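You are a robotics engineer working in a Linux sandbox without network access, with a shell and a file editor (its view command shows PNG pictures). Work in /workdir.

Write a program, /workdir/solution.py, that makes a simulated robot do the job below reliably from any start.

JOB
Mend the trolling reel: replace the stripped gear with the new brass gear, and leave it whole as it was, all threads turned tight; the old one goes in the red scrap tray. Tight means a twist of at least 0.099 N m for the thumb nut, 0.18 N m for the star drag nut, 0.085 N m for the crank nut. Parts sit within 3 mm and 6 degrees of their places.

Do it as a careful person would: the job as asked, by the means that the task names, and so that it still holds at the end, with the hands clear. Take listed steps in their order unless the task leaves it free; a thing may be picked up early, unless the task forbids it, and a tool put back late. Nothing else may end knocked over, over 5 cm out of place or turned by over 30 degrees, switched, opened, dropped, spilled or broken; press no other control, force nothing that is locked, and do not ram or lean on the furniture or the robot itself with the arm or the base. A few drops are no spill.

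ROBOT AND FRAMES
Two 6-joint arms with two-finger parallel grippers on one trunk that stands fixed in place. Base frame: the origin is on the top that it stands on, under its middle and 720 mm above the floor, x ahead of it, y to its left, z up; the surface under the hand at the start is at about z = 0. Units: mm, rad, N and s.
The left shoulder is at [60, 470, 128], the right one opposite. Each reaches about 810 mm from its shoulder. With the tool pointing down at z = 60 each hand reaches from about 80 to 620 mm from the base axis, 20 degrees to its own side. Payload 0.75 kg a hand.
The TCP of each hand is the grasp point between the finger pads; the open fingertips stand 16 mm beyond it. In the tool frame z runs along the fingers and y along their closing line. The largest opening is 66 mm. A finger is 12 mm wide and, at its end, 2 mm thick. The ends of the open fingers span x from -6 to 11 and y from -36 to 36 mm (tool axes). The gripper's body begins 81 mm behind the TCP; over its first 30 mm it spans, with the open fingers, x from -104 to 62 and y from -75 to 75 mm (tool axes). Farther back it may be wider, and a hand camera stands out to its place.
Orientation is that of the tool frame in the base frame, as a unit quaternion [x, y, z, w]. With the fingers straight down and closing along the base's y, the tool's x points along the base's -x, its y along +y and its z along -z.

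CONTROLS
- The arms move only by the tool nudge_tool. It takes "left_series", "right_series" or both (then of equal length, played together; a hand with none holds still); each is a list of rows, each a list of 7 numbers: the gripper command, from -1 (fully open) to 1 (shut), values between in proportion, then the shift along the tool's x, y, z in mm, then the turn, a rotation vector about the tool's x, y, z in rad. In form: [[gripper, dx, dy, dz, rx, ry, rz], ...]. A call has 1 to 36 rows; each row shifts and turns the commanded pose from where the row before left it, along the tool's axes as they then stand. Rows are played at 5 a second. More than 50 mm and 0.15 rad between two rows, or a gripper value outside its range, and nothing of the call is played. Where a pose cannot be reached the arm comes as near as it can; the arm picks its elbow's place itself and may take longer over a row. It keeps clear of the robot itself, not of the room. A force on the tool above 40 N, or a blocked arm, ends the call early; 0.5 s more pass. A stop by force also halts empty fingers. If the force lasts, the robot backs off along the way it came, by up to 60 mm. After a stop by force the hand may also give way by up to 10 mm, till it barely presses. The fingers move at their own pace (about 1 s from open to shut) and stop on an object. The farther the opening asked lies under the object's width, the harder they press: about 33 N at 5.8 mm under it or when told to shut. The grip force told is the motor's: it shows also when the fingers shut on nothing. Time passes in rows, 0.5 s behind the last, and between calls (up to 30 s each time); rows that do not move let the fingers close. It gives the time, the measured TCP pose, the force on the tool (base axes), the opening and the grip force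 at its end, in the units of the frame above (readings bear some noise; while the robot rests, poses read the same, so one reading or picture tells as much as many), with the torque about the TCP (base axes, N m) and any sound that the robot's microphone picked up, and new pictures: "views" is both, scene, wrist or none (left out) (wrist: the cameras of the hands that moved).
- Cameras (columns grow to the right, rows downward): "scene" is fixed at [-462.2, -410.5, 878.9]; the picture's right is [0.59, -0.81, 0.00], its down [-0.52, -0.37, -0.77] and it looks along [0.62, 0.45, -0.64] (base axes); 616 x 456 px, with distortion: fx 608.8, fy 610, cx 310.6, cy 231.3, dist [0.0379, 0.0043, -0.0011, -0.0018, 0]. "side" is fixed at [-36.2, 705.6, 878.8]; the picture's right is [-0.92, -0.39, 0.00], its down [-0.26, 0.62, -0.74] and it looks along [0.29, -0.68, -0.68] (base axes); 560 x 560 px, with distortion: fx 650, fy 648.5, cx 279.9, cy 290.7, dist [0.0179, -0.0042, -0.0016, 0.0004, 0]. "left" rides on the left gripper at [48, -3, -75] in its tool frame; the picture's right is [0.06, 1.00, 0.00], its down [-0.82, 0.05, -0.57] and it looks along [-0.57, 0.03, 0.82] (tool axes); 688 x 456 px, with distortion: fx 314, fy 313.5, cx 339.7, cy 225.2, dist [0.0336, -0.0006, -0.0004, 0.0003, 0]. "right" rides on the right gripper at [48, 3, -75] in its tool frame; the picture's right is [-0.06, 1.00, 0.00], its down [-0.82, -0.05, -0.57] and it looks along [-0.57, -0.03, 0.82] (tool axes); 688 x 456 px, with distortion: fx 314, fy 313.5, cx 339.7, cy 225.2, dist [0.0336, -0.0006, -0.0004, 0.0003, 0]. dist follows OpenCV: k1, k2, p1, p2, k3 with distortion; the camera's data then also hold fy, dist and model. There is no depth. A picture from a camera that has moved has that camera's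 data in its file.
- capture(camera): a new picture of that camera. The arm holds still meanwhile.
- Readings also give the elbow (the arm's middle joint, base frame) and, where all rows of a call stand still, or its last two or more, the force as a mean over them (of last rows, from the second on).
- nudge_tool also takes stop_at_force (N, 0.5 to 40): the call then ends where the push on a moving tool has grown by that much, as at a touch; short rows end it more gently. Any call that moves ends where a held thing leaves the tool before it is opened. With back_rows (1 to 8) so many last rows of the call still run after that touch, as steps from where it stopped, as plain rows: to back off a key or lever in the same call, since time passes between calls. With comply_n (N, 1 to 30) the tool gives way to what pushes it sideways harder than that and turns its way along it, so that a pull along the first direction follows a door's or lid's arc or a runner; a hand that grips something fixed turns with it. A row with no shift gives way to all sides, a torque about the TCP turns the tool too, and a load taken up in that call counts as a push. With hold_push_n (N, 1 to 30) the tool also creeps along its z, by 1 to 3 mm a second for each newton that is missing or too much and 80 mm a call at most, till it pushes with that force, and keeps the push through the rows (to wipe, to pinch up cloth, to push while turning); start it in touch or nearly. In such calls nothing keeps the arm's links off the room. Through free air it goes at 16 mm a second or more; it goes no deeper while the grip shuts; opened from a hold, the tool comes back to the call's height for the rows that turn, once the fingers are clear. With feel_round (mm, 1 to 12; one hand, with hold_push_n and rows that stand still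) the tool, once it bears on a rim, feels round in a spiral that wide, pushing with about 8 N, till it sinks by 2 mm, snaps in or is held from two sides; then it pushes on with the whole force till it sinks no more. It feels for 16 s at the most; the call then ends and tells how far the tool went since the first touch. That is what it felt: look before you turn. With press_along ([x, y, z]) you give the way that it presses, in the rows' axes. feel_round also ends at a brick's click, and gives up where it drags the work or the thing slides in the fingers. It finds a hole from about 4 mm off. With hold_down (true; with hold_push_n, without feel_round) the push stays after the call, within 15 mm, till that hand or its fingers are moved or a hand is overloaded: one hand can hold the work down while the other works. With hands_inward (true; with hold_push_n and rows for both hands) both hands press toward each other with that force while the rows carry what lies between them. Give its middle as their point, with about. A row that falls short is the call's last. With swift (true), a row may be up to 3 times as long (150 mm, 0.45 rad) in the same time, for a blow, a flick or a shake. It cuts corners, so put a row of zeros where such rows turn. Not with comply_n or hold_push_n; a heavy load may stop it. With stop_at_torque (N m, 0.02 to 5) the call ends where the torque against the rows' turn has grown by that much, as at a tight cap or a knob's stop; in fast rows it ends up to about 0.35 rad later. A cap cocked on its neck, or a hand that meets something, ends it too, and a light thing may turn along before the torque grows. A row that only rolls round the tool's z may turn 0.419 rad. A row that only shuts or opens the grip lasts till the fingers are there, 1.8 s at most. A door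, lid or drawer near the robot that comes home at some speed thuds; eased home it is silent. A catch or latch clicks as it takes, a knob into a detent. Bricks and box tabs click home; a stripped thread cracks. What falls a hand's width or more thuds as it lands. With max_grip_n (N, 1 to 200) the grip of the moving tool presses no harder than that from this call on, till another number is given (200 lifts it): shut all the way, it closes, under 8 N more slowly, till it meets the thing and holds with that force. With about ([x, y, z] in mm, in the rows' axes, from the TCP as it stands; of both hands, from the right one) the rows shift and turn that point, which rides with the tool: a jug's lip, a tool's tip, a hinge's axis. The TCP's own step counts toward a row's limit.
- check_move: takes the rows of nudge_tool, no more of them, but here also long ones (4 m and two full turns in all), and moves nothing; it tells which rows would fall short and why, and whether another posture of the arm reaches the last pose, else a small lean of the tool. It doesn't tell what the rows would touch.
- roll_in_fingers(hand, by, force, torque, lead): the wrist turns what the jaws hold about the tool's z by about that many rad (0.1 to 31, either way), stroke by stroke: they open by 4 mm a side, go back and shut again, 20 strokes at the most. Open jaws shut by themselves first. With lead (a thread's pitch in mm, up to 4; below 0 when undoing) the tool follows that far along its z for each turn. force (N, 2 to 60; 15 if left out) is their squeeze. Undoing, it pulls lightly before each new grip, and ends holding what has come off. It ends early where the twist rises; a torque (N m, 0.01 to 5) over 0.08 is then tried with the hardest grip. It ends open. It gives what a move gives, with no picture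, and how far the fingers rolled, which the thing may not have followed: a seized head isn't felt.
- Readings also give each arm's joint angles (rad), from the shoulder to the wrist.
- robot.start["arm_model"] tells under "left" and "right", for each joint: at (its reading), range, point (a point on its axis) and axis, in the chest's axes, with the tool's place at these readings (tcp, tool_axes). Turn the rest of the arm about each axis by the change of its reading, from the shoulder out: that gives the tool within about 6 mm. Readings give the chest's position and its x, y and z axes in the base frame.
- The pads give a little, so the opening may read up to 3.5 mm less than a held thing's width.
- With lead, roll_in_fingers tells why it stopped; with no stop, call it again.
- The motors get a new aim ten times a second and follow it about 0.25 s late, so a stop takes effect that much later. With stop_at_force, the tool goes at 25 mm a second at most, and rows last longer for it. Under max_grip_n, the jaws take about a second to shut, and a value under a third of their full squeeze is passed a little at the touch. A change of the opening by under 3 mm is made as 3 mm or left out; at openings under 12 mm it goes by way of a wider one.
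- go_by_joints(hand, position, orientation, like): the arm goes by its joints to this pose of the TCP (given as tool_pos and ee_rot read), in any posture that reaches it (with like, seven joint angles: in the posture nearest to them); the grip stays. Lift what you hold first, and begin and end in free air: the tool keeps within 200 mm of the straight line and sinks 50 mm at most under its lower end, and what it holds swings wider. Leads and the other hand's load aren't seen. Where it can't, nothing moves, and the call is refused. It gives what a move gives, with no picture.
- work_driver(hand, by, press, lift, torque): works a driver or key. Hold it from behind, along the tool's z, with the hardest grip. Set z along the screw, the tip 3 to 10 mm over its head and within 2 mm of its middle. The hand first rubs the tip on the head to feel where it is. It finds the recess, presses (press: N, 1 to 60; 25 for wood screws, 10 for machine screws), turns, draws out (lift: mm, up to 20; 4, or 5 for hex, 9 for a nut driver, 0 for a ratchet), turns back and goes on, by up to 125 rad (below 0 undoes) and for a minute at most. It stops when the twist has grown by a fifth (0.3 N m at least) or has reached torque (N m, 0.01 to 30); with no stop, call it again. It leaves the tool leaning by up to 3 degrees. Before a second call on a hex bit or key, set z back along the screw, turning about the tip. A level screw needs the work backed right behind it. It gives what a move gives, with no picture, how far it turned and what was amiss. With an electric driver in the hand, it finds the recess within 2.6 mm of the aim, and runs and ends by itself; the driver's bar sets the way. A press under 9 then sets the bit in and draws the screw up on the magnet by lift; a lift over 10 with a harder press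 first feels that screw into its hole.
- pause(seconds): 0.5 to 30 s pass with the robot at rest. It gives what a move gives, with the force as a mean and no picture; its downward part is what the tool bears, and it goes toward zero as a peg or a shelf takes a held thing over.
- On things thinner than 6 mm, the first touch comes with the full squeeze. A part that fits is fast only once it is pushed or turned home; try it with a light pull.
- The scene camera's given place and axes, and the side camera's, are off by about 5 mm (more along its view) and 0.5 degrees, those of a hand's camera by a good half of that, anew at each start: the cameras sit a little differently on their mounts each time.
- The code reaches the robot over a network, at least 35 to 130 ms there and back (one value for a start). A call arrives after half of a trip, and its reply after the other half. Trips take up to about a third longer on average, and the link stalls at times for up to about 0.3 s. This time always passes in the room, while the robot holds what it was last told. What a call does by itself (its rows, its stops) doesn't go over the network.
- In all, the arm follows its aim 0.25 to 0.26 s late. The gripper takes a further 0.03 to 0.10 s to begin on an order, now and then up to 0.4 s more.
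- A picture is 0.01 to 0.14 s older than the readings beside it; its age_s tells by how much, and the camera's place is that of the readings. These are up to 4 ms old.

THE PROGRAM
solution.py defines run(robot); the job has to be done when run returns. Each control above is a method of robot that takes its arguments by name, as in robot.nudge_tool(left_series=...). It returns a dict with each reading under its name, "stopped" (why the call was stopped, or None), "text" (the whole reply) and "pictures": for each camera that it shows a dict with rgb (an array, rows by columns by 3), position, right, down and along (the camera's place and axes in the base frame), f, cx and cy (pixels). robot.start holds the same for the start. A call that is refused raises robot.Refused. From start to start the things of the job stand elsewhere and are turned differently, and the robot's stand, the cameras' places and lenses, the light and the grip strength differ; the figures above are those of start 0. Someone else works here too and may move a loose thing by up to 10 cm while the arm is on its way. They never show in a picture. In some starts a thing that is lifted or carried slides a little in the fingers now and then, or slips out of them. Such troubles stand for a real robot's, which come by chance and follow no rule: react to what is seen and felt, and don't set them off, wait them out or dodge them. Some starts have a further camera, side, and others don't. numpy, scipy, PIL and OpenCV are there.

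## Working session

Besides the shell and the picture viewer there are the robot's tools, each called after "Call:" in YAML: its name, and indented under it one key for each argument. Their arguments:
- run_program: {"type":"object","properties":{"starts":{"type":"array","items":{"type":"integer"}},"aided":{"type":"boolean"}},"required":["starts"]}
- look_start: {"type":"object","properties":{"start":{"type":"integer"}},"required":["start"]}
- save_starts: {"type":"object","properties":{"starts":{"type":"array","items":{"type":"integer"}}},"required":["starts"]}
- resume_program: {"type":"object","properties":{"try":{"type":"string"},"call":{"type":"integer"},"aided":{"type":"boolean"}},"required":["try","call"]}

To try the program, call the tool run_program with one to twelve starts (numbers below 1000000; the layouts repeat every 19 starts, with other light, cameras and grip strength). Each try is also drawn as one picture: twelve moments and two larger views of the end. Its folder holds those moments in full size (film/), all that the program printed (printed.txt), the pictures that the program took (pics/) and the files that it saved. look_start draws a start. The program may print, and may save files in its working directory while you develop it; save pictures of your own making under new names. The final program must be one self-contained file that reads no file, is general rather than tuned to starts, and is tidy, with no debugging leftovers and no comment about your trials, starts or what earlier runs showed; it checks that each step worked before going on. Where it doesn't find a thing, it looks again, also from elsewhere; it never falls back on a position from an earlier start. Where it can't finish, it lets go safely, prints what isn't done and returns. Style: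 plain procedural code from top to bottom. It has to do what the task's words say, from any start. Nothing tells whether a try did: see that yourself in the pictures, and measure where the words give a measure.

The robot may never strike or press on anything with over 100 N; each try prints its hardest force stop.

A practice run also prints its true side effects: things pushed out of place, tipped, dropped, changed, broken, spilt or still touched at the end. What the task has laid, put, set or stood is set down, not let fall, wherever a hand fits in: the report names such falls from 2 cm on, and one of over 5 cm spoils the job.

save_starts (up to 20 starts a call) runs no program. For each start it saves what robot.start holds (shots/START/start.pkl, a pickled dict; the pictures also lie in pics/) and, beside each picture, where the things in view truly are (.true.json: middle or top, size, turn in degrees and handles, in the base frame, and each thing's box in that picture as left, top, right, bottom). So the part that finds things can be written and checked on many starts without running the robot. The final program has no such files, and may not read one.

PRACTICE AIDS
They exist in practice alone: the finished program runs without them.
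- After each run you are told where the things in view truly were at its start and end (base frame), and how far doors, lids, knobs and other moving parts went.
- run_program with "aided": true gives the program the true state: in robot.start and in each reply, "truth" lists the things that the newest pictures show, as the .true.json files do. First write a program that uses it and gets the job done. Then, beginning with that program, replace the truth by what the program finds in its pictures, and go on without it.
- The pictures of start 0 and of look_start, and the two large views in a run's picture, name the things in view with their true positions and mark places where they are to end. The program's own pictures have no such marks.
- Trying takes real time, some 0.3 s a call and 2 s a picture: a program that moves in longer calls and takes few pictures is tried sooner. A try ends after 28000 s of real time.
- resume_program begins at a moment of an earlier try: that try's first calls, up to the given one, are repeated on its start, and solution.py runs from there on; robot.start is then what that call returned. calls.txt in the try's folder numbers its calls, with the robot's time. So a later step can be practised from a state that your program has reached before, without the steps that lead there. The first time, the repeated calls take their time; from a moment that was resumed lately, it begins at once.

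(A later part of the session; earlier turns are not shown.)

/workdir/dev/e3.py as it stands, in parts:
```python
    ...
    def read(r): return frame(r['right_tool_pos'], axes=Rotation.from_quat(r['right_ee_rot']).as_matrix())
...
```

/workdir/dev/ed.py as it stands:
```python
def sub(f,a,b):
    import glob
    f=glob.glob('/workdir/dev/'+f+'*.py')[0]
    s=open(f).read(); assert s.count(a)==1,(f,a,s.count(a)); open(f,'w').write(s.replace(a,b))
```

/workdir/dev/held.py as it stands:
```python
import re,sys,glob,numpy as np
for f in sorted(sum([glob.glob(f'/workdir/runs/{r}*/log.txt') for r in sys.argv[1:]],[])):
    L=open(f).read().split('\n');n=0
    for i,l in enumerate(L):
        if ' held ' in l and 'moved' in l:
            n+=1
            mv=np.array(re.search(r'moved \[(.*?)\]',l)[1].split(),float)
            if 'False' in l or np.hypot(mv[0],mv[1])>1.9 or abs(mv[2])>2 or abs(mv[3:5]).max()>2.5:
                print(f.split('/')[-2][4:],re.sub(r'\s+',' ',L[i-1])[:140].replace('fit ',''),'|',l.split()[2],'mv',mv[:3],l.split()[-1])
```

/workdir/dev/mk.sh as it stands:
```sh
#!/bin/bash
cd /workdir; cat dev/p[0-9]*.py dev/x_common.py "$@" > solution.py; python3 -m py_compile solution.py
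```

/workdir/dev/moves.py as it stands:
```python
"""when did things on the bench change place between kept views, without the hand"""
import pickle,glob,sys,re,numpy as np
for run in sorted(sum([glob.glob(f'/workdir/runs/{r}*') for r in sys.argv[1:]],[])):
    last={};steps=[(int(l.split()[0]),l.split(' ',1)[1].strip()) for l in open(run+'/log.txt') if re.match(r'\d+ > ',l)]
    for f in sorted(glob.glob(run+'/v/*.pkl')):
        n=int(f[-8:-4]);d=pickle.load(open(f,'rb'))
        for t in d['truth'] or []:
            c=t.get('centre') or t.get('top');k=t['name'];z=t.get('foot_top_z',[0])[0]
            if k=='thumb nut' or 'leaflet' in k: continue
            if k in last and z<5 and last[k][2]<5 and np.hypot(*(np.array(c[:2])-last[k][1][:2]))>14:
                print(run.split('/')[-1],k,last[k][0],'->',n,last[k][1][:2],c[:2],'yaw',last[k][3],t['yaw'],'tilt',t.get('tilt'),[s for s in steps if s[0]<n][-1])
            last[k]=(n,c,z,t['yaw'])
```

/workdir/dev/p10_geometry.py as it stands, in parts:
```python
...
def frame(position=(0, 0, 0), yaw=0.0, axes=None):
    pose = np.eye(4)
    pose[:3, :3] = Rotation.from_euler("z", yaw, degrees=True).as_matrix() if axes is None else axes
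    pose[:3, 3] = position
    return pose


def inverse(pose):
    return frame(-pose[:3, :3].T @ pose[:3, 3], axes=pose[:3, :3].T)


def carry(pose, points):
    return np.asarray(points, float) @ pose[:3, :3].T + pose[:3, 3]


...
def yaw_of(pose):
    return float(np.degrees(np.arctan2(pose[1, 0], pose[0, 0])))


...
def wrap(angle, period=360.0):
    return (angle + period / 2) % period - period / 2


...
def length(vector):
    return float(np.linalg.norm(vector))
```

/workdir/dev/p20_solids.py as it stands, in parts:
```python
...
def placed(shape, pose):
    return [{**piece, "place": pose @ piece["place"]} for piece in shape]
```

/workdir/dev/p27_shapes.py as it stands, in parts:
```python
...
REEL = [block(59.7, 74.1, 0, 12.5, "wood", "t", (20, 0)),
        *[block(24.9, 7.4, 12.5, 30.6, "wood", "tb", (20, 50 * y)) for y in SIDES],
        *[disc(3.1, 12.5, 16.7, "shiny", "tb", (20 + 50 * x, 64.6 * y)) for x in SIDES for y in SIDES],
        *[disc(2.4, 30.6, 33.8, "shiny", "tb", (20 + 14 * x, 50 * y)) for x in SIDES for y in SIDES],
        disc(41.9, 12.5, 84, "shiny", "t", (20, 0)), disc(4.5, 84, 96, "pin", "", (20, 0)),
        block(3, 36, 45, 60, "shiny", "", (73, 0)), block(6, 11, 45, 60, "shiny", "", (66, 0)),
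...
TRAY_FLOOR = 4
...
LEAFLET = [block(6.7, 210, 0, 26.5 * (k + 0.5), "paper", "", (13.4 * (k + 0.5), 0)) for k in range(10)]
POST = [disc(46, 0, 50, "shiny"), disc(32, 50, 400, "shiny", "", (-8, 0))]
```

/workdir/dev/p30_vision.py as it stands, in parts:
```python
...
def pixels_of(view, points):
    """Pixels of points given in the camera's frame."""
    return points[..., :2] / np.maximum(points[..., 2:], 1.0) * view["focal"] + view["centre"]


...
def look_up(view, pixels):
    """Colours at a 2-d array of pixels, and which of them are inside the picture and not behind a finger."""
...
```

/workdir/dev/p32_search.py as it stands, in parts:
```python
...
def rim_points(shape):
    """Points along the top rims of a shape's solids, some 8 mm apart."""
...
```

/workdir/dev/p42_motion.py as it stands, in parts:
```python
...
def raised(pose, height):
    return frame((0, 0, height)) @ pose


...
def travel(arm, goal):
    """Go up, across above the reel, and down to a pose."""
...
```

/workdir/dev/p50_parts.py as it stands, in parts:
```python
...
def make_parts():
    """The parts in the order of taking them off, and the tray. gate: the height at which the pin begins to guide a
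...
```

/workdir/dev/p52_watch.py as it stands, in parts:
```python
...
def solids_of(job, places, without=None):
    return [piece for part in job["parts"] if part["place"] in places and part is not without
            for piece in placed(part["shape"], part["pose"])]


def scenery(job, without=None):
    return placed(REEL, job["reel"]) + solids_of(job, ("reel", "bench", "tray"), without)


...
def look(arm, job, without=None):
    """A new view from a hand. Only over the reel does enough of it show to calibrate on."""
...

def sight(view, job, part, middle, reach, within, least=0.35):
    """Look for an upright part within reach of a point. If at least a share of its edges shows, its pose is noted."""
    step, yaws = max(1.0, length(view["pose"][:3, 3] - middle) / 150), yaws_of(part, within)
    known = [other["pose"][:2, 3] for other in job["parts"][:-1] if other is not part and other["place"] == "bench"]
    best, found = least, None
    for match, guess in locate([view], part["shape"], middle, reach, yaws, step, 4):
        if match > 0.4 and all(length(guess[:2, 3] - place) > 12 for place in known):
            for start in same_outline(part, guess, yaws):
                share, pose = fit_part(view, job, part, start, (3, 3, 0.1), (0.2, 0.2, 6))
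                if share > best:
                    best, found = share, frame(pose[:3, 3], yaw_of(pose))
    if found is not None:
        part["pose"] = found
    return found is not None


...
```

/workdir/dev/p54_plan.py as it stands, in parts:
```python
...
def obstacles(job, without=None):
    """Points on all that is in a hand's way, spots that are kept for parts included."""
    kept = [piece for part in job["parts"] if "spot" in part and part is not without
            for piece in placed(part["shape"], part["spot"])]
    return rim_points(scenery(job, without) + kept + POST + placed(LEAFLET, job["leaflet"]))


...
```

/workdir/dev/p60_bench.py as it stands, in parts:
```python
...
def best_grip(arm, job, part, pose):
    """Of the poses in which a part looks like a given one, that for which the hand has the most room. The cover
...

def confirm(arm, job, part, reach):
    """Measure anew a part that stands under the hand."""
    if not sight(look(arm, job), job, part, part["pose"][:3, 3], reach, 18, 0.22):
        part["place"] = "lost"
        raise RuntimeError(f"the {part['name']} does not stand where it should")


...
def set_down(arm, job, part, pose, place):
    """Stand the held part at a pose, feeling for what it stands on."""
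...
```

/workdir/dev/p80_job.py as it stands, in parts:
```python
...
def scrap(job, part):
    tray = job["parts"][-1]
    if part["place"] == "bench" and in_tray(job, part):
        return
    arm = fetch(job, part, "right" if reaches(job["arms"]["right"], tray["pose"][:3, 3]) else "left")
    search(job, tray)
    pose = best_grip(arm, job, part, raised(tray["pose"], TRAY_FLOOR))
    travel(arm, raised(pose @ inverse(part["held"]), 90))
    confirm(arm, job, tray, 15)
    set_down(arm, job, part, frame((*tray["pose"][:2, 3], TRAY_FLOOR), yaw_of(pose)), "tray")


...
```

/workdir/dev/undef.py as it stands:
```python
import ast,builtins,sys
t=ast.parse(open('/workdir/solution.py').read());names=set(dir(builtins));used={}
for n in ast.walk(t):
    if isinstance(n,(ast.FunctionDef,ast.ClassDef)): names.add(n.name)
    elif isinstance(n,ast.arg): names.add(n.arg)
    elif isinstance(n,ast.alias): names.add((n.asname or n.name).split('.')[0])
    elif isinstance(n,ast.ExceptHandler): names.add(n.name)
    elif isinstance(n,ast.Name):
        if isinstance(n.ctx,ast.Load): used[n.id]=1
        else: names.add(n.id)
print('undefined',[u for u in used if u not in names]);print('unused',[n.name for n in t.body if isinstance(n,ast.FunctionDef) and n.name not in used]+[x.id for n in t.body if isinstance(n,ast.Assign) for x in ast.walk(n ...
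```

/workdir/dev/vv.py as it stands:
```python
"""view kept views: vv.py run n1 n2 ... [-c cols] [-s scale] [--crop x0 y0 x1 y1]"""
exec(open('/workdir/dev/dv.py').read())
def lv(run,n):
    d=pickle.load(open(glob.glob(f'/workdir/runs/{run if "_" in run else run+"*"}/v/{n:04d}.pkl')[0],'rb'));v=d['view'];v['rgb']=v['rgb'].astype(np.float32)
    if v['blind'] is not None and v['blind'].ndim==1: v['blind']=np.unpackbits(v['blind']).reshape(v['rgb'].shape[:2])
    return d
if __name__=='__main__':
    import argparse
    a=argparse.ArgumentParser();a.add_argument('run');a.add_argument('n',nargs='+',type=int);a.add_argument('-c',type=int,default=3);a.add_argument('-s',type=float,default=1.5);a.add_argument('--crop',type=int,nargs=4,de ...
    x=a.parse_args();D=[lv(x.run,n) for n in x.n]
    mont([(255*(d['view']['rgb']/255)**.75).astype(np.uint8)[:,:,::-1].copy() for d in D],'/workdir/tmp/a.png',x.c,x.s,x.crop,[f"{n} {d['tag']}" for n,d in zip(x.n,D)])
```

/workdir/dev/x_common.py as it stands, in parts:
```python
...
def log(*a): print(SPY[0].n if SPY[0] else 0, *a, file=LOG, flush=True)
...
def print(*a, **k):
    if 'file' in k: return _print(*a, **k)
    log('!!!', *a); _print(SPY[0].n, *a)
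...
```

View /workdir/tmp/a.png

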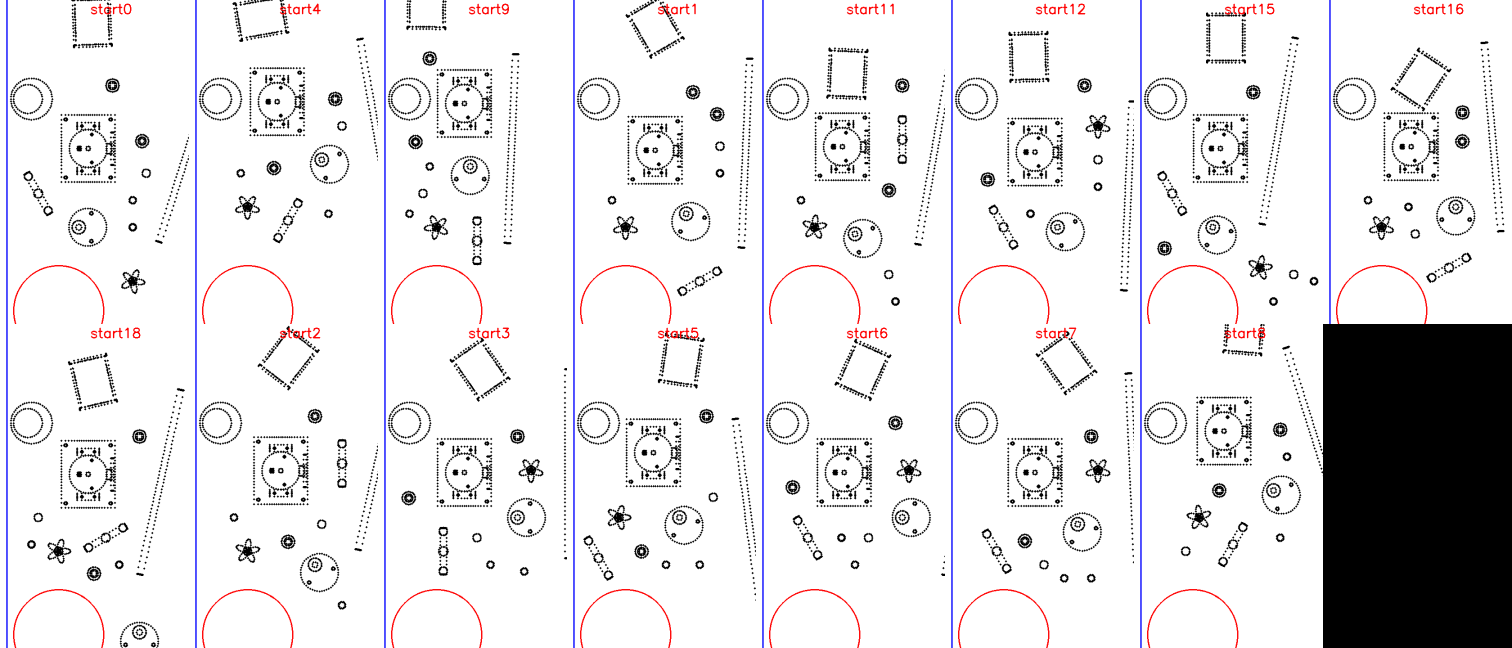

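```bash
cd /workdir && cat > dev/t_sight.py <<'EOF'
"""far sightings on kept search views, for every part that truly stands on the bench"""
exec(open('/workdir/dev/vv.py').read().rsplit("if __name__",1)[0])
import re,collections
TRUE = {'crank nut': 'crank nut', 'crank': 'reel crank', 'star drag nut': 'star drag nut', 'thumb nut': 'thumb nut', 'side cover': 'reel side cover', 'old gear': 'stripped gear', 'new gear': 'new brass gear', 'scrap tray': 'red scrap tray'}
_fp=fit_part;B=[0]
def fit_part(*a):
    r=_fp(*a);B[0]=max(B[0],r[0]);return r
R=collections.defaultdict(lambda:collections.defaultdict(list))
for run in sys.argv[1:]:
    ns=[];on=False
    for l in open(f'/workdir/runs/{run}/log.txt'):
        if '> search' in l: on=True
        elif '< search' in l or '!!!' in l: on=False
        elif on and ' locate ' in l: ns.append(int(l.split()[0]))
    for n in ns[:12]:
        try: d=lv(run,n)
        except IndexError: continue
        job=d['job'];v=d['view'];job['arms']={'left':0,'right':0}
        for a,b in zip(job['parts'],make_parts()): a.update({k:x for k,x in b.items() if k not in('place','pose')})
        for p in job['parts']:
            if p['place'] in job['arms']: p['pose']=d['tool']@p['held']
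        y0=min((-110,-60,-10),key=lambda y:abs(y-job['reel'][1,3]));W=job['reel']@frame((-105,-y0,0))
        for p in job['parts']:
            if p['place'] not in('bench','lost'): continue
            keep=p['pose'],p['place'];p['place']='lost';B[0]=0
            ok=sight(v,job,p,carry(d['tool'],(-20,0,0))*(1,1,0),200,180)
            T=[t for t in d['truth'] if t['name']==TRUE[p['name']]]
            if ok:
                c=carry(p['pose'],(20*(p['period']==360),0,0))[:2]
                e=min([(length(carry(W,(*(t.get('centre') or t['top'])[:2],0))[:2]-c),abs(wrap(yaw_of(p['pose'])-t['yaw']-(0 if 'tray' in p['name'] else 90),p['period']))) for t in T] or [(999,0)])
                kind='true' if e[0]<14 and (p['round'] or e[1]<10) else 'false'
                if kind=='false': print(run,n,p['name'],'FALSE %.2f'%B[0],c.round(),np.round(e))
            else:
                px=pixels_of(v,carry(inverse(v['pose']),carry(keep[0],(0,0,15))))
                kind='missed' if look_up(v,px[None,None]+np.array([[[0,0],[12,0],[-12,0],[0,12],[0,-12]]]))[1].all() and length(keep[0][:2,3]-d['tool'][:2,3])<190 and keep[1]=='bench' else 'absent'
            R[p['name']][kind].append(B[0]);p['pose'],p['place']=keep
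for k,r in R.items(): print('%-14s'%k,*['| %s %d %s'%(c,len(r[c]),np.percentile(r[c],[0,50,100]).round(2) if r[c] else '') for c in('true','false','missed','absent')])
EOF
export OMP_NUM_THREADS=1; time (python3 dev/t_sight.py 028_start1 028_start8 028_start15 028_start18 028_start2 > tmp/sa.txt 2>&1 & python3 dev/t_sight.py 028_start3 028_start12 028_start16 028_start11 028_start5 > tmp/sb.txt 2>&1; wait); cat tmp/sa.txt tmp/sb.txt | cut -c1-200
```

```text
028_start1 764 star drag nut FALSE 0.83 [ 226. -256.] [ 2. 17.]
028_start1 768 star drag nut FALSE 0.85 [ 227. -255.] [ 3. 18.]
028_start1 777 star drag nut FALSE 0.82 [ 226. -256.] [ 3. 17.]
028_start1 780 star drag nut FALSE 0.75 [ 226. -256.] [ 3. 18.]
028_start8 439 side cover FALSE 0.37 [169. 135.] [429. 134.]
028_start8 442 side cover FALSE 0.37 [145. 138.] [434.  71.]
028_start8 445 side cover FALSE 0.41 [170. 134.] [428. 131.]
028_start8 649 star drag nut FALSE 0.89 [ 211. -179.] [ 2. 18.]
028_start8 652 star drag nut FALSE 0.92 [ 210. -180.] [ 1. 18.]
028_start8 655 star drag nut FALSE 0.89 [ 211. -179.] [ 2. 18.]
028_start8 658 star drag nut FALSE 0.93 [ 211. -179.] [ 2. 18.]
028_start8 658 thumb nut FALSE 0.43 [  29. -141.] [140.   2.]
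028_start15 465 thumb nut FALSE 0.42 [280. 132.] [476.   2.]
028_start15 465 side cover FALSE 0.35 [120. 156.] [295. 124.]
028_start18 458 thumb nut FALSE 0.36 [343. -17.] [359.   2.]
028_start18 461 thumb nut FALSE 0.40 [-36. -34.] [93.  2.]
028_start18 461 thumb nut FALSE 0.40 [-36. -34.] [93.  2.]
028_start18 517 thumb nut FALSE 0.36 [343. -14.] [360.   2.]
028_start18 517 thumb nut FALSE 0.42 [343. -14.] [360.   2.]
028_start2 446 thumb nut FALSE 0.61 [407.  29.] [312.   1.]
028_start2 446 thumb nut FALSE 0.53 [406.  30.] [311.   1.]
028_start2 463 thumb nut FALSE 0.47 [439.  90.] [380.   1.]
028_start2 463 thumb nut FALSE 0.54 [439.  91.] [380.   1.]
028_start2 482 thumb nut FALSE 0.70 [408.  31.] [313.   1.]
028_start2 482 thumb nut FALSE 0.54 [440.  90.] [380.   1.]
028_start2 499 thumb nut FALSE 0.80 [440.  90.] [380.   1.]
028_start2 499 thumb nut FALSE 0.54 [439.  91.] [380.   1.]
028_start2 516 thumb nut FALSE 0.61 [408.  31.] [313.   1.]
028_start2 516 thumb nut FALSE 0.70 [406.  31.] [312.   1.]
028_start2 531 thumb nut FALSE 0.66 [452.  87.] [385.   1.]
028_start2 531 thumb nut FALSE 0.66 [450.  87.] [384.   1.]
028_start2 546 thumb nut FALSE 0.54 [438.  90.] [379.   1.]
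028_start2 546 thumb nut FALSE 0.54 [438.  90.] [378.   1.]
crank nut      | true 6 [0.5  0.89 1.  ] | false 0  | missed 1 [0.02 0.02 0.02] | absent 44 [0.   0.   0.11]
crank          | true 4 [0.84 0.94 0.97] | false 0  | missed 0  | absent 47 [0.   0.   0.26]
star drag nut  | true 0  | false 8 [0.75 0.87 0.93] | missed 2 [0. 0. 0.] | absent 41 [0.   0.   0.32]
thumb nut      | true 15 [0.6  0.75 0.95] | false 21 [0.36 0.54 0.8 ] | missed 0  | absent 53 [0.   0.14 0.33]
side cover     | true 7 [0.85 0.87 0.97] | false 4 [0.35 0.37 0.41] | missed 0  | absent 27 [0.   0.13 0.32]
new gear       | true 2 [0.38 0.54 0.7 ] | false 0  | missed 0  | absent 30 [0.   0.   0.15]
scrap tray     | true 8 [0.46 0.56 0.79] | false 0  | missed 7 [0.   0.   0.25] | absent 37 [0.  0.  0.3]
old gear       | true 8 [0.71 0.83 0.89] | false 0  | missed 0  | absent 0 
028_start3 443 scrap tray FALSE 0.46 [142. 120.] [15. 90.]
028_start3 455 thumb nut FALSE 0.38 [380.   3.] [156.   1.]
028_start3 455 thumb nut FALSE 0.38 [380.   3.] [156.   1.]
028_start3 458 thumb nut FALSE 0.42 [35. -1.] [255.   1.]
028_start3 458 thumb nut FALSE 0.42 [35. -1.] [255.   1.]
028_start3 663 star drag nut FALSE 0.48 [433. 110.] [522.  21.]
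028_start3 667 crank nut FALSE 0.38 [460.  58.] [526.   0.]
028_start12 476 star drag nut FALSE 0.93 [  17. -269.] [ 2. 18.]
028_start12 476 side cover FALSE 0.38 [117.  66.] [420.  71.]
028_start12 848 scrap tray FALSE 0.43 [113.  80.] [15. 89.]
028_start16 479 thumb nut FALSE 0.36 [323. 100.] [433.   2.]
028_start16 479 thumb nut FALSE 0.36 [323. 102.] [435.   2.]
028_start16 482 side cover FALSE 0.36 [166.  76.] [448.  46.]
028_start11 443 star drag nut FALSE 1.00 [ 197. -268.] [ 2. 18.]
028_start11 724 star drag nut FALSE 0.36 [433.  50.] [398.  17.]
028_start11 730 star drag nut FALSE 0.97 [ 197. -269.] [ 2. 18.]
028_start11 733 star drag nut FALSE 0.93 [ 197. -268.] [ 2. 18.]
028_start11 742 star drag nut FALSE 0.39 [443.  13.] [376.  16.]
crank nut      | true 3 [0.76 0.81 0.88] | false 1 [0.38 0.38 0.38] | missed 2 [0.06 0.12 0.19] | absent 47 [0.   0.   0.03]
crank          | true 8 [0.57 0.85 1.  ] | false 0  | missed 0  | absent 45 [0.   0.   0.31]
star drag nut  | true 0  | false 7 [0.36 0.93 1.  ] | missed 0  | absent 46 [0.   0.   0.32]
thumb nut      | true 33 [0.55 0.75 0.95] | false 6 [0.36 0.38 0.42] | missed 0  | absent 49 [0.   0.22 0.34]
side cover     | true 4 [0.96 0.97 0.99] | false 2 [0.36 0.37 0.38] | missed 0  | absent 29 [0.   0.13 0.31]
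new gear       | true 7 [0.74 0.86 1.  ] | false 0  | missed 0  | absent 26 [0.   0.   0.26]
scrap tray     | true 9 [0.43 0.52 0.63] | false 2 [0.43 0.44 0.46] | missed 10 [0.   0.   0.29] | absent 34 [0.   0.   0.33]
old gear       | true 8 [0.64 0.73 0.76] | false 0  | missed 0  | absent 4 [0.   0.08 0.19]
real	1m15.100s
user	2m13.993s
sys	0m0.726s
```

```bash
cd /workdir && cat > tmp/e.py <<'EOF'
exec(open('/workdir/dev/ed.py').read())
sub('p52','''    return placed(REEL, job["reel"]) + solids_of(job, ("reel", "bench", "tray"), without)
''','''    fixtures = placed(REEL, job["reel"]) + POST + placed(LEAFLET, job["leaflet"])
    return fixtures + solids_of(job, ("reel", "bench", "tray"), without)
''')
sub('p54','''rim_points(scenery(job, without) + kept + POST + placed(LEAFLET, job["leaflet"]))''','''rim_points(scenery(job, without) + kept)''')
sub('p52','within, least=0.35','within, least=0.45')
sub('p60','''def confirm(arm, job, part, reach):
    """Measure anew a part that stands under the hand."""
    if not sight(look(arm, job), job, part, part["pose"][:3, 3], reach, 18, 0.22):''','''def confirm(arm, job, part, reach, within=18):
    """Measure anew a part that stands under the hand."""
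    if not sight(look(arm, job), job, part, part["pose"][:3, 3], reach, within, 0.22):''')
sub('p80','''    pose = best_grip(arm, job, part, raised(tray["pose"], TRAY_FLOOR))
    travel(arm, raised(pose @ inverse(part["held"]), 90))
    confirm(arm, job, tray, 15)
    set_down(arm, job, part, frame((*tray["pose"][:2, 3], TRAY_FLOOR), yaw_of(pose)), "tray")
''','''    travel(arm, raised(best_grip(arm, job, part, tray["pose"]) @ inverse(part["held"]), 110))
    confirm(arm, job, tray, 25, 90)
    set_down(arm, job, part, best_grip(arm, job, part, raised(tray["pose"], TRAY_FLOOR)), "tray")
''')
sub('t_sight',"(0 if 'tray' in p['name'] else 90)","(0 if 'tray' in p['name'] else 180 if 'star' in p['name'] else 90)")
EOF
python3 tmp/e.py; export OMP_NUM_THREADS=1; python3 dev/t_sight.py 028_start1 028_start8 028_start15 028_start18 028_start2 > tmp/sa.txt 2>&1 & python3 dev/t_sight.py 028_start3 028_start12 028_start16 028_start11 028_start5 > tmp/sb.txt 2>&1; wait; cat tmp/sa.txt tmp/sb.txt | cut -c1-200; dev/mk.sh; python3 dev/undef.py
```

```text
028_start15 589 scrap tray FALSE 0.49 [157. 131.] [38.  0.]
028_start15 607 scrap tray FALSE 0.49 [157. 131.] [38.  0.]
028_start15 616 scrap tray FALSE 0.48 [157. 131.] [38.  0.]
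crank nut      | true 6 [0.5  0.89 1.  ] | false 0  | missed 1 [0.02 0.02 0.02] | absent 44 [0.   0.   0.11]
crank          | true 4 [0.84 0.94 0.97] | false 0  | missed 0  | absent 47 [0.   0.   0.17]
star drag nut  | true 8 [0.75 0.87 0.93] | false 0  | missed 2 [0. 0. 0.] | absent 41 [0. 0. 0.]
thumb nut      | true 15 [0.6  0.75 0.95] | false 0  | missed 0  | absent 74 [0.   0.07 0.43]
side cover     | true 7 [0.85 0.87 0.97] | false 0  | missed 0  | absent 31 [0.   0.16 0.41]
new gear       | true 1 [0.7 0.7 0.7] | false 0  | missed 0  | absent 31 [0.   0.   0.38]
scrap tray     | true 8 [0.46 0.56 0.79] | false 3 [0.48 0.49 0.49] | missed 7 [0.   0.   0.25] | absent 34 [0.   0.   0.07]
old gear       | true 8 [0.71 0.83 0.89] | false 0  | missed 0  | absent 0 
028_start3 443 scrap tray FALSE 0.46 [142. 120.] [15. 90.]
crank nut      | true 3 [0.76 0.81 0.88] | false 0  | missed 2 [0.06 0.12 0.19] | absent 48 [0. 0. 0.]
crank          | true 8 [0.57 0.85 1.  ] | false 0  | missed 0  | absent 45 [0.   0.   0.06]
star drag nut  | true 4 [0.93 0.95 1.  ] | false 0  | missed 0  | absent 49 [0.   0.   0.42]
thumb nut      | true 33 [0.55 0.75 0.95] | false 0  | missed 0  | absent 55 [0.   0.1  0.29]
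side cover     | true 4 [0.96 0.97 0.99] | false 0  | missed 0  | absent 31 [0.   0.13 0.38]
new gear       | true 7 [0.74 0.86 1.  ] | false 0  | missed 0  | absent 26 [0.   0.   0.01]
scrap tray     | true 8 [0.5  0.53 0.63] | false 1 [0.46 0.46 0.46] | missed 11 [0.   0.   0.43] | absent 35 [0.   0.   0.43]
old gear       | true 8 [0.64 0.73 0.76] | false 0  | missed 0  | absent 4 [0. 0. 0.]
undefined []
unused ['load', 'snap']
```

Call:
run_program:
  starts: [1,2,5,8,10,12,13,14,15,16,17,18]
  aided: true

```text
start 1: the program ran to its end; ended at 2161 s after 1028 calls; force stops 3, the hardest at 48 N; side effects: none; picture: runs/029_start1/film.png
truly, at the start (base frame, mm): new brass gear middle [263.0, -31.0, 8.0], turned 18.0 degrees; reel side cover middle [125.0, -110.0, 100.0], turned -90.0 degrees; reel crank middle [105.0, -110.0, 154.0], turned -90.0 degrees; thumb nut middle [133.0, -79.0, 113.0], turned -90.0 degrees; thumb nut middle [133.0, -141.0, 113.0], turned -90.0 degrees; star drag nut middle [105.0, -112.0, 123.0], turned -90.0 degrees; crank nut middle [105.0, -110.0, 153.0], turned -90.0 degrees; red scrap tray top [123.0, 163.0, 4.0], turned -56.0 degrees; reel leaflet middle [424.0, -130.0, 133.0], turned -91.0 degrees; rod handle leaflet middle [444.0, 630.0, 133.0], turned -90.0 degrees; reel seat middle [176.0, 765.0, 36.0], turned -74.0 degrees; blue trim ring middle [40.0, 633.0, 4.0], turned -121.0 degrees
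truly, at the end (base frame, mm): new brass gear middle [105.0, -110.0, 92.0], turned -67.0 degrees; reel side cover middle [125.0, -110.0, 100.0], turned -90.0 degrees; reel crank middle [105.0, -110.0, 154.0], turned -90.0 degrees; thumb nut middle [133.0, -79.0, 113.0], turned 104.0 degrees; thumb nut middle [133.0, -141.0, 113.0], turned 85.0 degrees; star drag nut middle [107.0, -108.0, 123.0], turned 45.0 degrees; crank nut middle [105.0, -110.0, 153.0], turned 76.0 degrees; stripped gear middle [126.0, 159.0, 12.0], turned 124.0 degrees; red scrap tray top [123.0, 163.0, 4.0], turned -56.0 degrees; rod handle leaflet middle [444.0, 630.0, 133.0], turned -90.0 degrees; reel leaflet middle [424.0, -130.0, 133.0], turned -91.0 degrees; blue trim ring middle [40.0, 633.0, 4.0], turned -121.0 degrees
142 Trouble: the right arm was stopped: stopped in row 4 (right hand): the force on the tool passed its limit at 40 N (the readings are from after the stop); the commanded pose is now the measured one.
150 Trouble: the right arm was stopped: stopped in row 3 (right hand): the force on the tool passed its limit at 48 N (the readings are from after the stop); the commanded pose is now the measured one.
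157 Trouble: the right arm was stopped: stopped in row 3 (right hand): the force on the tool passed its limit at 48 N (the readings are from after the stop); the commanded pose is now the measured one.
1023 The reel is mended, and the old gear is in the scrap tray.

start 2: the program ran to its end; ended at 1854 s after 906 calls; force stops 0; side effects: none; picture: runs/029_start2/film.png
truly, at the start (base frame, mm): new brass gear middle [141.0, -268.0, 8.0], turned -56.0 degrees; reel side cover middle [125.0, -110.0, 100.0], turned -90.0 degrees; reel crank middle [105.0, -110.0, 154.0], turned -90.0 degrees; thumb nut middle [133.0, -79.0, 113.0], turned -90.0 degrees; star drag nut middle [105.0, -112.0, 123.0], turned -90.0 degrees; crank nut middle [105.0, -110.0, 153.0], turned -90.0 degrees; red scrap tray top [142.0, 140.0, 4.0], turned -127.0 degrees; rod handle leaflet middle [444.0, 630.0, 133.0], turned -90.0 degrees; reel leaflet middle [435.0, -99.0, 133.0], turned -102.0 degrees; reel seat middle [176.0, 765.0, 36.0], turned -74.0 degrees; blue trim ring middle [40.0, 633.0, 4.0], turned -121.0 degrees
truly, at the end (base frame, mm): new brass gear middle [105.0, -110.0, 92.0], turned -36.0 degrees; reel side cover middle [125.0, -110.0, 100.0], turned -91.0 degrees; reel crank middle [215.0, -97.0, 17.0], turned -72.0 degrees; thumb nut middle [133.0, -79.0, 113.0], turned 93.0 degrees; thumb nut middle [133.0, -141.0, 113.0], turned 70.0 degrees; star drag nut middle [107.0, -108.0, 123.0], turned 44.0 degrees; crank nut middle [217.0, -226.0, 8.0], turned -120.0 degrees; stripped gear middle [142.0, 138.0, 12.0], turned -120.0 degrees; red scrap tray top [142.0, 140.0, 4.0], turned -127.0 degrees; rod handle leaflet middle [444.0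, 630.0, 133.0], turned -90.0 degrees
852 Trouble: the crank has slipped out of the fingers.
859 Trouble: the right hand has no room for the crank.
866 Trouble: the right hand has no room for the crank.
873 Trouble: the right hand has no room for the crank.
880 Trouble: the right hand has no room for the crank.
887 Trouble: the right hand has no room for the crank.
894 Trouble: the right hand has no room for the crank.
901 Trouble: the right hand has no room for the crank.
901 Stopped: giving up on the crank. Not done: refit crank, refit crank nut

start 5: the program ran to its end; ended at 2187 s after 1032 calls; force stops 0; side effects: none; picture: runs/029_start5/film.png
truly, at the start (base frame, mm): new brass gear middle [98.0, -280.0, 8.0], turned 127.0 degrees; reel side cover middle [125.0, -60.0, 100.0], turned -90.0 degrees; reel crank middle [105.0, -60.0, 154.0], turned -90.0 degrees; thumb nut middle [133.0, -29.0, 113.0], turned -90.0 degrees; thumb nut middle [133.0, -91.0, 113.0], turned -90.0 degrees; star drag nut middle [105.0, -62.0, 123.0], turned -90.0 degrees; crank nut middle [105.0, -60.0, 153.0], turned -90.0 degrees; red scrap tray top [187.0, 145.0, 4.0], turned -99.0 degrees; rod handle leaflet middle [444.0, 680.0, 133.0], turned -90.0 degrees; reel leaflet middle [429.0, -178.0, 133.0], turned -81.0 degrees
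truly, at the end (base frame, mm): new brass gear middle [105.0, -60.0, 92.0], turned 122.0 degrees; reel side cover middle [125.0, -59.0, 100.0], turned -90.0 degrees; reel crank middle [105.0, -60.0, 154.0], turned -91.0 degrees; thumb nut middle [133.0, -29.0, 113.0], turned 84.0 degrees; thumb nut middle [133.0, -91.0, 113.0], turned 75.0 degrees; star drag nut middle [107.0, -58.0, 123.0], turned 45.0 degrees; crank nut middle [105.0, -60.0, 153.0], turned 77.0 degrees; stripped gear middle [187.0, 145.0, 12.0], turned -99.0 degrees; red scrap tray top [187.0, 145.0, 4.0], turned -99.0 degrees; reel leaflet middle [429.0, -178.0, 133.0], turned -81.0 degrees; rod handle leaflet middle [444.0, 680.0, 133.0], turned -90.0 degrees
529 Trouble: the new gear has slipped out of the fingers.
1027 The reel is mended, and the old gear is in the scrap tray.

start 8: the program ran to its end; ended at 2021 s after 975 calls; force stops 0; side effects: none; picture: runs/029_start8/film.png
truly, at the start (base frame, mm): new brass gear middle [114.0, -142.0, 8.0], turned 86.0 degrees; reel side cover middle [125.0, -10.0, 100.0], turned -90.0 degrees; reel crank middle [105.0, -10.0, 154.0], turned -90.0 degrees; thumb nut middle [133.0, 21.0, 113.0], turned -90.0 degrees; thumb nut middle [133.0, -41.0, 113.0], turned -90.0 degrees; star drag nut middle [105.0, -12.0, 123.0], turned -90.0 degrees; crank nut middle [105.0, -10.0, 153.0], turned -90.0 degrees; red scrap tray top [152.0, 165.0, 4.0], turned -116.0 degrees; reel leaflet middle [416.0, 6.0, 133.0], turned -72.0 degrees; red scrap tray middle [152.0, 165.0, 13.0], turned -116.0 degrees
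truly, at the end (base frame, mm): new brass gear middle [105.0, -10.0, 92.0], turned 97.0 degrees; reel side cover middle [125.0, -9.0, 100.0], turned -90.0 degrees; reel crank middle [105.0, -10.0, 154.0], turned -90.0 degrees; thumb nut middle [133.0, 21.0, 113.0], turned 99.0 degrees; thumb nut middle [133.0, -41.0, 113.0], turned 101.0 degrees; star drag nut middle [107.0, -8.0, 123.0], turned 44.0 degrees; crank nut middle [105.0, -10.0, 153.0], turned 67.0 degrees; stripped gear middle [151.0, 164.0, 12.0], turned -117.0 degrees; red scrap tray top [152.0, 165.0, 4.0], turned -116.0 degrees; rod handle leaflet middle [444.0, 730.0, 133.0], turned -90.0 degrees
639 Trouble: the thumb nut does not stand where it should.
970 The reel is mended, and the old gear is in the scrap tray.

start 10: the program ran to its end; ended at 2044 s after 975 calls; force stops 0; side effects: none; picture: runs/029_start10/film.png
truly, at the start (base frame, mm): new brass gear middle [148.0, -126.0, 8.0], turned -83.0 degrees; reel side cover middle [125.0, -10.0, 100.0], turned -90.0 degrees; reel crank middle [105.0, -10.0, 154.0], turned -90.0 degrees; thumb nut middle [133.0, 21.0, 113.0], turned -90.0 degrees; thumb nut middle [133.0, -41.0, 113.0], turned -90.0 degrees; star drag nut middle [105.0, -12.0, 123.0], turned -90.0 degrees; crank nut middle [105.0, -10.0, 153.0], turned -90.0 degrees; red scrap tray top [90.0, 189.0, 4.0], turned -57.0 degrees; reel leaflet middle [391.0, -41.0, 133.0], turned -73.0 degrees; red scrap tray middle [90.0, 189.0, 13.0], turned -57.0 degrees
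truly, at the end (base frame, mm): new brass gear middle [105.0, -10.0, 92.0], turned -112.0 degrees; reel side cover middle [125.0, -9.0, 100.0], turned -90.0 degrees; reel crank middle [105.0, -10.0, 154.0], turned -90.0 degrees; thumb nut middle [133.0, 21.0, 113.0], turned 73.0 degrees; thumb nut middle [133.0, -41.0, 113.0], turned 80.0 degrees; star drag nut middle [107.0, -8.0, 123.0], turned 46.0 degrees; crank nut middle [105.0, -10.0, 153.0], turned 72.0 degrees; stripped gear middle [91.0, 188.0, 12.0], turned 123.0 degrees; red scrap tray top [90.0, 189.0, 4.0], turned -57.0 degrees
970 The reel is mended, and the old gear is in the scrap tray.

start 12: the program ran to its end; ended at 2120 s after 991 calls; force stops 0; side effects: none; picture: runs/029_start12/film.png
truly, at the start (base frame, mm): new brass gear middle [19.0, -171.0, 8.0], turned -33.0 degrees; reel side cover middle [125.0, -110.0, 100.0], turned -90.0 degrees; reel crank middle [105.0, -110.0, 154.0], turned -90.0 degrees; thumb nut middle [133.0, -79.0, 113.0], turned -90.0 degrees; thumb nut middle [133.0, -141.0, 113.0], turned -90.0 degrees; star drag nut middle [105.0, -112.0, 123.0], turned -90.0 degrees; crank nut middle [105.0, -110.0, 153.0], turned -90.0 degrees; red scrap tray top [112.0, 102.0, 4.0], turned -89.0 degrees; rod handle leaflet middle [444.0, 630.0, 133.0], turned -90.0 degrees; reel leaflet middle [433.0, -137.0, 133.0], turned -88.0 degrees; reel seat middle [176.0, 765.0, 36.0], turned -74.0 degrees; blue trim ring middle [40.0, 633.0, 4.0], turned -121.0 degrees
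truly, at the end (base frame, mm): new brass gear middle [105.0, -110.0, 92.0], turned 177.0 degrees; reel side cover middle [125.0, -110.0, 100.0], turned -91.0 degrees; reel crank middle [105.0, -110.0, 154.0], turned -90.0 degrees; thumb nut middle [133.0, -79.0, 113.0], turned 90.0 degrees; thumb nut middle [133.0, -141.0, 113.0], turned 85.0 degrees; star drag nut middle [107.0, -108.0, 123.0], turned 44.0 degrees; crank nut middle [105.0, -110.0, 153.0], turned 47.0 degrees; stripped gear middle [113.0, 101.0, 12.0], turned -89.0 degrees; red scrap tray top [112.0, 102.0, 4.0], turned -89.0 degrees; rod handle leaflet middle [444.0, 630.0, 133.0], turned -90.0 degrees; reel leaflet middle [433.0, -137.0, 133.0], turned -88.0 degrees
986 The reel is mended, and the old gear is in the scrap tray.

start 13: the program ran to its end; ended at 2142 s after 1027 calls; force stops 1, the hardest at 40 N; side effects: none; picture: runs/029_start13/film.png
truly, at the start (base frame, mm): new brass gear middle [199.0, -6.0, 8.0], turned 144.0 degrees; reel side cover middle [125.0, -110.0, 100.0], turned -90.0 degrees; reel crank middle [105.0, -110.0, 154.0], turned -90.0 degrees; thumb nut middle [133.0, -79.0, 113.0], turned -90.0 degrees; thumb nut middle [133.0, -141.0, 113.0], turned -90.0 degrees; star drag nut middle [105.0, -112.0, 123.0], turned -90.0 degrees; crank nut middle [105.0, -110.0, 153.0], turned -90.0 degrees; red scrap tray top [44.0, 165.0, 4.0], turned -122.0 degrees; reel leaflet middle [386.0, -100.0, 133.0], turned -103.0 degrees; rod handle leaflet middle [444.0, 630.0, 133.0], turned -90.0 degrees; reel seat middle [176.0, 765.0, 36.0], turned -74.0 degrees; blue trim ring middle [40.0, 633.0, 4.0], turned -121.0 degrees
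truly, at the end (base frame, mm): new brass gear middle [105.0, -110.0, 92.0], turned 91.0 degrees; reel side cover middle [125.0, -110.0, 100.0], turned -91.0 degrees; reel crank middle [105.0, -110.0, 154.0], turned -90.0 degrees; thumb nut middle [133.0, -79.0, 113.0], turned 19.0 degrees; thumb nut middle [133.0, -141.0, 113.0], turned 87.0 degrees; star drag nut middle [107.0, -108.0, 123.0], turned 45.0 degrees; crank nut middle [105.0, -110.0, 153.0], turned 84.0 degrees; stripped gear middle [45.0, 162.0, 12.0], turned -112.0 degrees; red scrap tray top [44.0, 165.0, 4.0], turned -122.0 degrees; rod handle leaflet middle [444.0, 630.0, 133.0], turned -90.0 degrees; reel leaflet middle [386.0, -100.0, 133.0], turned -103.0 degrees
502 Trouble: the new gear does not stand where it should.
1022 The reel is mended, and the old gear is in the scrap tray.

start 14: the program ran to its end; ended at 2439 s after 1223 calls; force stops 0; side effects: none; picture: runs/029_start14/film.png
truly, at the start (base frame, mm): new brass gear middle [81.0, -200.0, 8.0], turned -152.0 degrees; reel side cover middle [125.0, -10.0, 100.0], turned -90.0 degrees; reel crank middle [105.0, -10.0, 154.0], turned -90.0 degrees; thumb nut middle [133.0, 21.0, 113.0], turned -90.0 degrees; thumb nut middle [133.0, -41.0, 113.0], turned -90.0 degrees; star drag nut middle [105.0, -12.0, 123.0], turned -90.0 degrees; crank nut middle [105.0, -10.0, 153.0], turned -90.0 degrees; red scrap tray top [20.0, 128.0, 4.0], turned -105.0 degrees; reel leaflet middle [483.0, -129.0, 133.0], turned -93.0 degrees; rod handle leaflet middle [444.0, 730.0, 133.0], turned -90.0 degrees
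truly, at the end (base frame, mm): new brass gear middle [105.0, -10.0, 92.0], turned -131.0 degrees; reel side cover middle [125.0, -10.0, 100.0], turned -90.0 degrees; reel crank middle [14.0, -198.0, 10.0], turned -120.0 degrees; thumb nut middle [133.0, 21.0, 113.0], turned 44.0 degrees; thumb nut middle [133.0, -41.0, 113.0], turned 74.0 degrees; star drag nut middle [107.0, -8.0, 123.0], turned 47.0 degrees; crank nut middle [272.0, -200.0, 8.0], turned -118.0 degrees; stripped gear middle [18.0, 127.0, 12.0], turned -105.0 degrees; red scrap tray top [20.0, 128.0, 4.0], turned -105.0 degrees; rod handle leaflet middle [444.0, 730.0, 133.0], turned -90.0 degrees
854 Trouble: the crank has slipped out of the fingers.
906 Trouble: the crank is nowhere to be seen.
958 Trouble: the crank is nowhere to be seen.
1010 Trouble: the crank is nowhere to be seen.
1062 Trouble: the crank is nowhere to be seen.
1114 Trouble: the crank is nowhere to be seen.
1166 Trouble: the crank is nowhere to be seen.
1218 Trouble: the crank is nowhere to be seen.
1218 Stopped: giving up on the crank. Not done: refit crank, refit crank nut

start 15: the program ran to its end; ended at 2191 s after 1050 calls; force stops 0; side effects: none; picture: runs/029_start15/film.png
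truly, at the start (base frame, mm): new brass gear middle [0.0, -332.0, 8.0], turned 74.0 degrees; reel side cover middle [125.0, -110.0, 100.0], turned -90.0 degrees; reel crank middle [105.0, -110.0, 154.0], turned -90.0 degrees; thumb nut middle [133.0, -79.0, 113.0], turned -90.0 degrees; thumb nut middle [133.0, -141.0, 113.0], turned -90.0 degrees; star drag nut middle [105.0, -112.0, 123.0], turned -90.0 degrees; crank nut middle [105.0, -110.0, 153.0], turned -90.0 degrees; red scrap tray top [123.0, 137.0, 4.0], turned -95.0 degrees; rod handle leaflet middle [444.0, 630.0, 133.0], turned -90.0 degrees; reel leaflet middle [345.0, -86.0, 133.0], turned -99.0 degrees
truly, at the end (base frame, mm): new brass gear middle [105.0, -110.0, 92.0], turned -23.0 degrees; reel side cover middle [125.0, -110.0, 100.0], turned -91.0 degrees; reel crank middle [105.0, -110.0, 154.0], turned -90.0 degrees; thumb nut middle [133.0, -79.0, 113.0], turned 53.0 degrees; thumb nut middle [133.0, -141.0, 113.0], turned 42.0 degrees; star drag nut middle [107.0, -108.0, 123.0], turned 47.0 degrees; crank nut middle [105.0, -110.0, 153.0], turned 26.0 degrees; stripped gear middle [122.0, 134.0, 12.0], turned -88.0 degrees; red scrap tray top [123.0, 137.0, 4.0], turned -95.0 degrees; rod handle leaflet middle [444.0, 630.0, 133.0], turned -90.0 degrees; reel leaflet middle [345.0, -86.0, 133.0], turned -99.0 degrees
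909 Trouble: the crank nut has shifted in the fingers.
950 Trouble: the crank nut has shifted in the fingers.
1045 The reel is mended, and the old gear is in the scrap tray.

start 16: the program ran to its end; ended at 2100 s after 1006 calls; force stops 0; side effects: none; picture: runs/029_start16/film.png
truly, at the start (base frame, mm): new brass gear middle [238.0, -98.0, 8.0], turned -79.0 degrees; reel side cover middle [125.0, -110.0, 100.0], turned -90.0 degrees; reel crank middle [105.0, -110.0, 154.0], turned -90.0 degrees; thumb nut middle [133.0, -79.0, 113.0], turned -90.0 degrees; thumb nut middle [133.0, -141.0, 113.0], turned -90.0 degrees; star drag nut middle [105.0, -112.0, 123.0], turned -90.0 degrees; crank nut middle [105.0, -110.0, 153.0], turned -90.0 degrees; red scrap tray top [157.0, 59.0, 4.0], turned -120.0 degrees; rod handle leaflet middle [444.0, 630.0, 133.0], turned -90.0 degrees; reel leaflet middle [400.0, -77.0, 133.0], turned -84.0 degrees; reel seat middle [176.0, 765.0, 36.0], turned -74.0 degrees; blue trim ring middle [40.0, 633.0, 4.0], turned -121.0 degrees
truly, at the end (base frame, mm): new brass gear middle [105.0, -110.0, 92.0], turned -168.0 degrees; reel side cover middle [125.0, -111.0, 100.0], turned -90.0 degrees; reel crank middle [105.0, -110.0, 154.0], turned -90.0 degrees; thumb nut middle [133.0, -79.0, 113.0], turned 74.0 degrees; thumb nut middle [133.0, -141.0, 113.0], turned 72.0 degrees; star drag nut middle [107.0, -108.0, 123.0], turned 45.0 degrees; crank nut middle [105.0, -110.0, 153.0], turned 87.0 degrees; stripped gear middle [158.0, 58.0, 12.0], turned 60.0 degrees; red scrap tray top [157.0, 59.0, 4.0], turned -120.0 degrees; rod handle leaflet middle [444.0, 630.0, 133.0], turned -90.0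 degrees
1001 The reel is mended, and the old gear is in the scrap tray.

start 17: the program ran to its end; ended at 2216 s after 1038 calls; force stops 0; side effects: none; picture: runs/029_start17/film.png
truly, at the start (base frame, mm): new brass gear middle [96.0, -177.0, 8.0], turned 94.0 degrees; reel side cover middle [125.0, -10.0, 100.0], turned -90.0 degrees; reel crank middle [105.0, -10.0, 154.0], turned -90.0 degrees; thumb nut middle [133.0, 21.0, 113.0], turned -90.0 degrees; thumb nut middle [133.0, -41.0, 113.0], turned -90.0 degrees; star drag nut middle [105.0, -12.0, 123.0], turned -90.0 degrees; crank nut middle [105.0, -10.0, 153.0], turned -90.0 degrees; red scrap tray top [39.0, 170.0, 4.0], turned -70.0 degrees; reel leaflet middle [375.0, -94.0, 133.0], turned -77.0 degrees; red scrap tray middle [39.0, 170.0, 13.0], turned -70.0 degrees
truly, at the end (base frame, mm): new brass gear middle [105.0, -10.0, 92.0], turned 112.0 degrees; reel side cover middle [125.0, -10.0, 100.0], turned -90.0 degrees; reel crank middle [105.0, -10.0, 154.0], turned -90.0 degrees; thumb nut middle [133.0, 21.0, 113.0], turned -136.0 degrees; thumb nut middle [133.0, -41.0, 113.0], turned 69.0 degrees; star drag nut middle [107.0, -8.0, 123.0], turned 46.0 degrees; crank nut middle [105.0, -10.0, 153.0], turned 56.0 degrees; stripped gear middle [41.0, 165.0, 12.0], turned 110.0 degrees; red scrap tray top [39.0, 170.0, 4.0], turned -70.0 degrees; rod handle leaflet middle [444.0, 730.0, 133.0], turned -90.0 degrees; reel leaflet middle [375.0, -94.0, 133.0], turned -77.0 degrees
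1033 The reel is mended, and the old gear is in the scrap tray.

start 18: the program ran to its end; ended at 2246 s after 1056 calls; force stops 0; side effects: none; picture: runs/029_start18/film.png
truly, at the start (base frame, mm): new brass gear middle [138.0, -332.0, 8.0], turned 14.0 degrees; reel side cover middle [125.0, -110.0, 100.0], turned -90.0 degrees; reel crank middle [105.0, -110.0, 154.0], turned -90.0 degrees; thumb nut middle [133.0, -79.0, 113.0], turned -90.0 degrees; thumb nut middle [133.0, -141.0, 113.0], turned -90.0 degrees; star drag nut middle [105.0, -112.0, 123.0], turned -90.0 degrees; crank nut middle [105.0, -110.0, 153.0], turned -90.0 degrees; red scrap tray top [134.0, 96.0, 4.0], turned -77.0 degrees; rod handle leaflet middle [444.0, 630.0, 133.0], turned -90.0 degrees; reel leaflet middle [380.0, -139.0, 133.0], turned -102.0 degrees; reel seat middle [176.0, 765.0, 36.0], turned -74.0 degrees; blue trim ring middle [40.0, 633.0, 4.0], turned -121.0 degrees
truly, at the end (base frame, mm): new brass gear middle [105.0, -110.0, 92.0], turned 85.0 degrees; reel side cover middle [125.0, -111.0, 100.0], turned -90.0 degrees; reel crank middle [105.0, -110.0, 154.0], turned -90.0 degrees; thumb nut middle [133.0, -79.0, 113.0], turned 91.0 degrees; thumb nut middle [133.0, -141.0, 113.0], turned 86.0 degrees; star drag nut middle [107.0, -108.0, 123.0], turned 44.0 degrees; crank nut middle [105.0, -110.0, 153.0], turned 76.0 degrees; stripped gear middle [135.0, 93.0, 12.0], turned 103.0 degrees; red scrap tray top [134.0, 96.0, 4.0], turned -77.0 degrees; rod handle leaflet middle [444.0, 630.0, 133.0], turned -90.0 degrees; reel leaflet middle [380.0, -139.0, 133.0], turned -102.0 degrees
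1051 The reel is mended, and the old gear is in the scrap tray.
```

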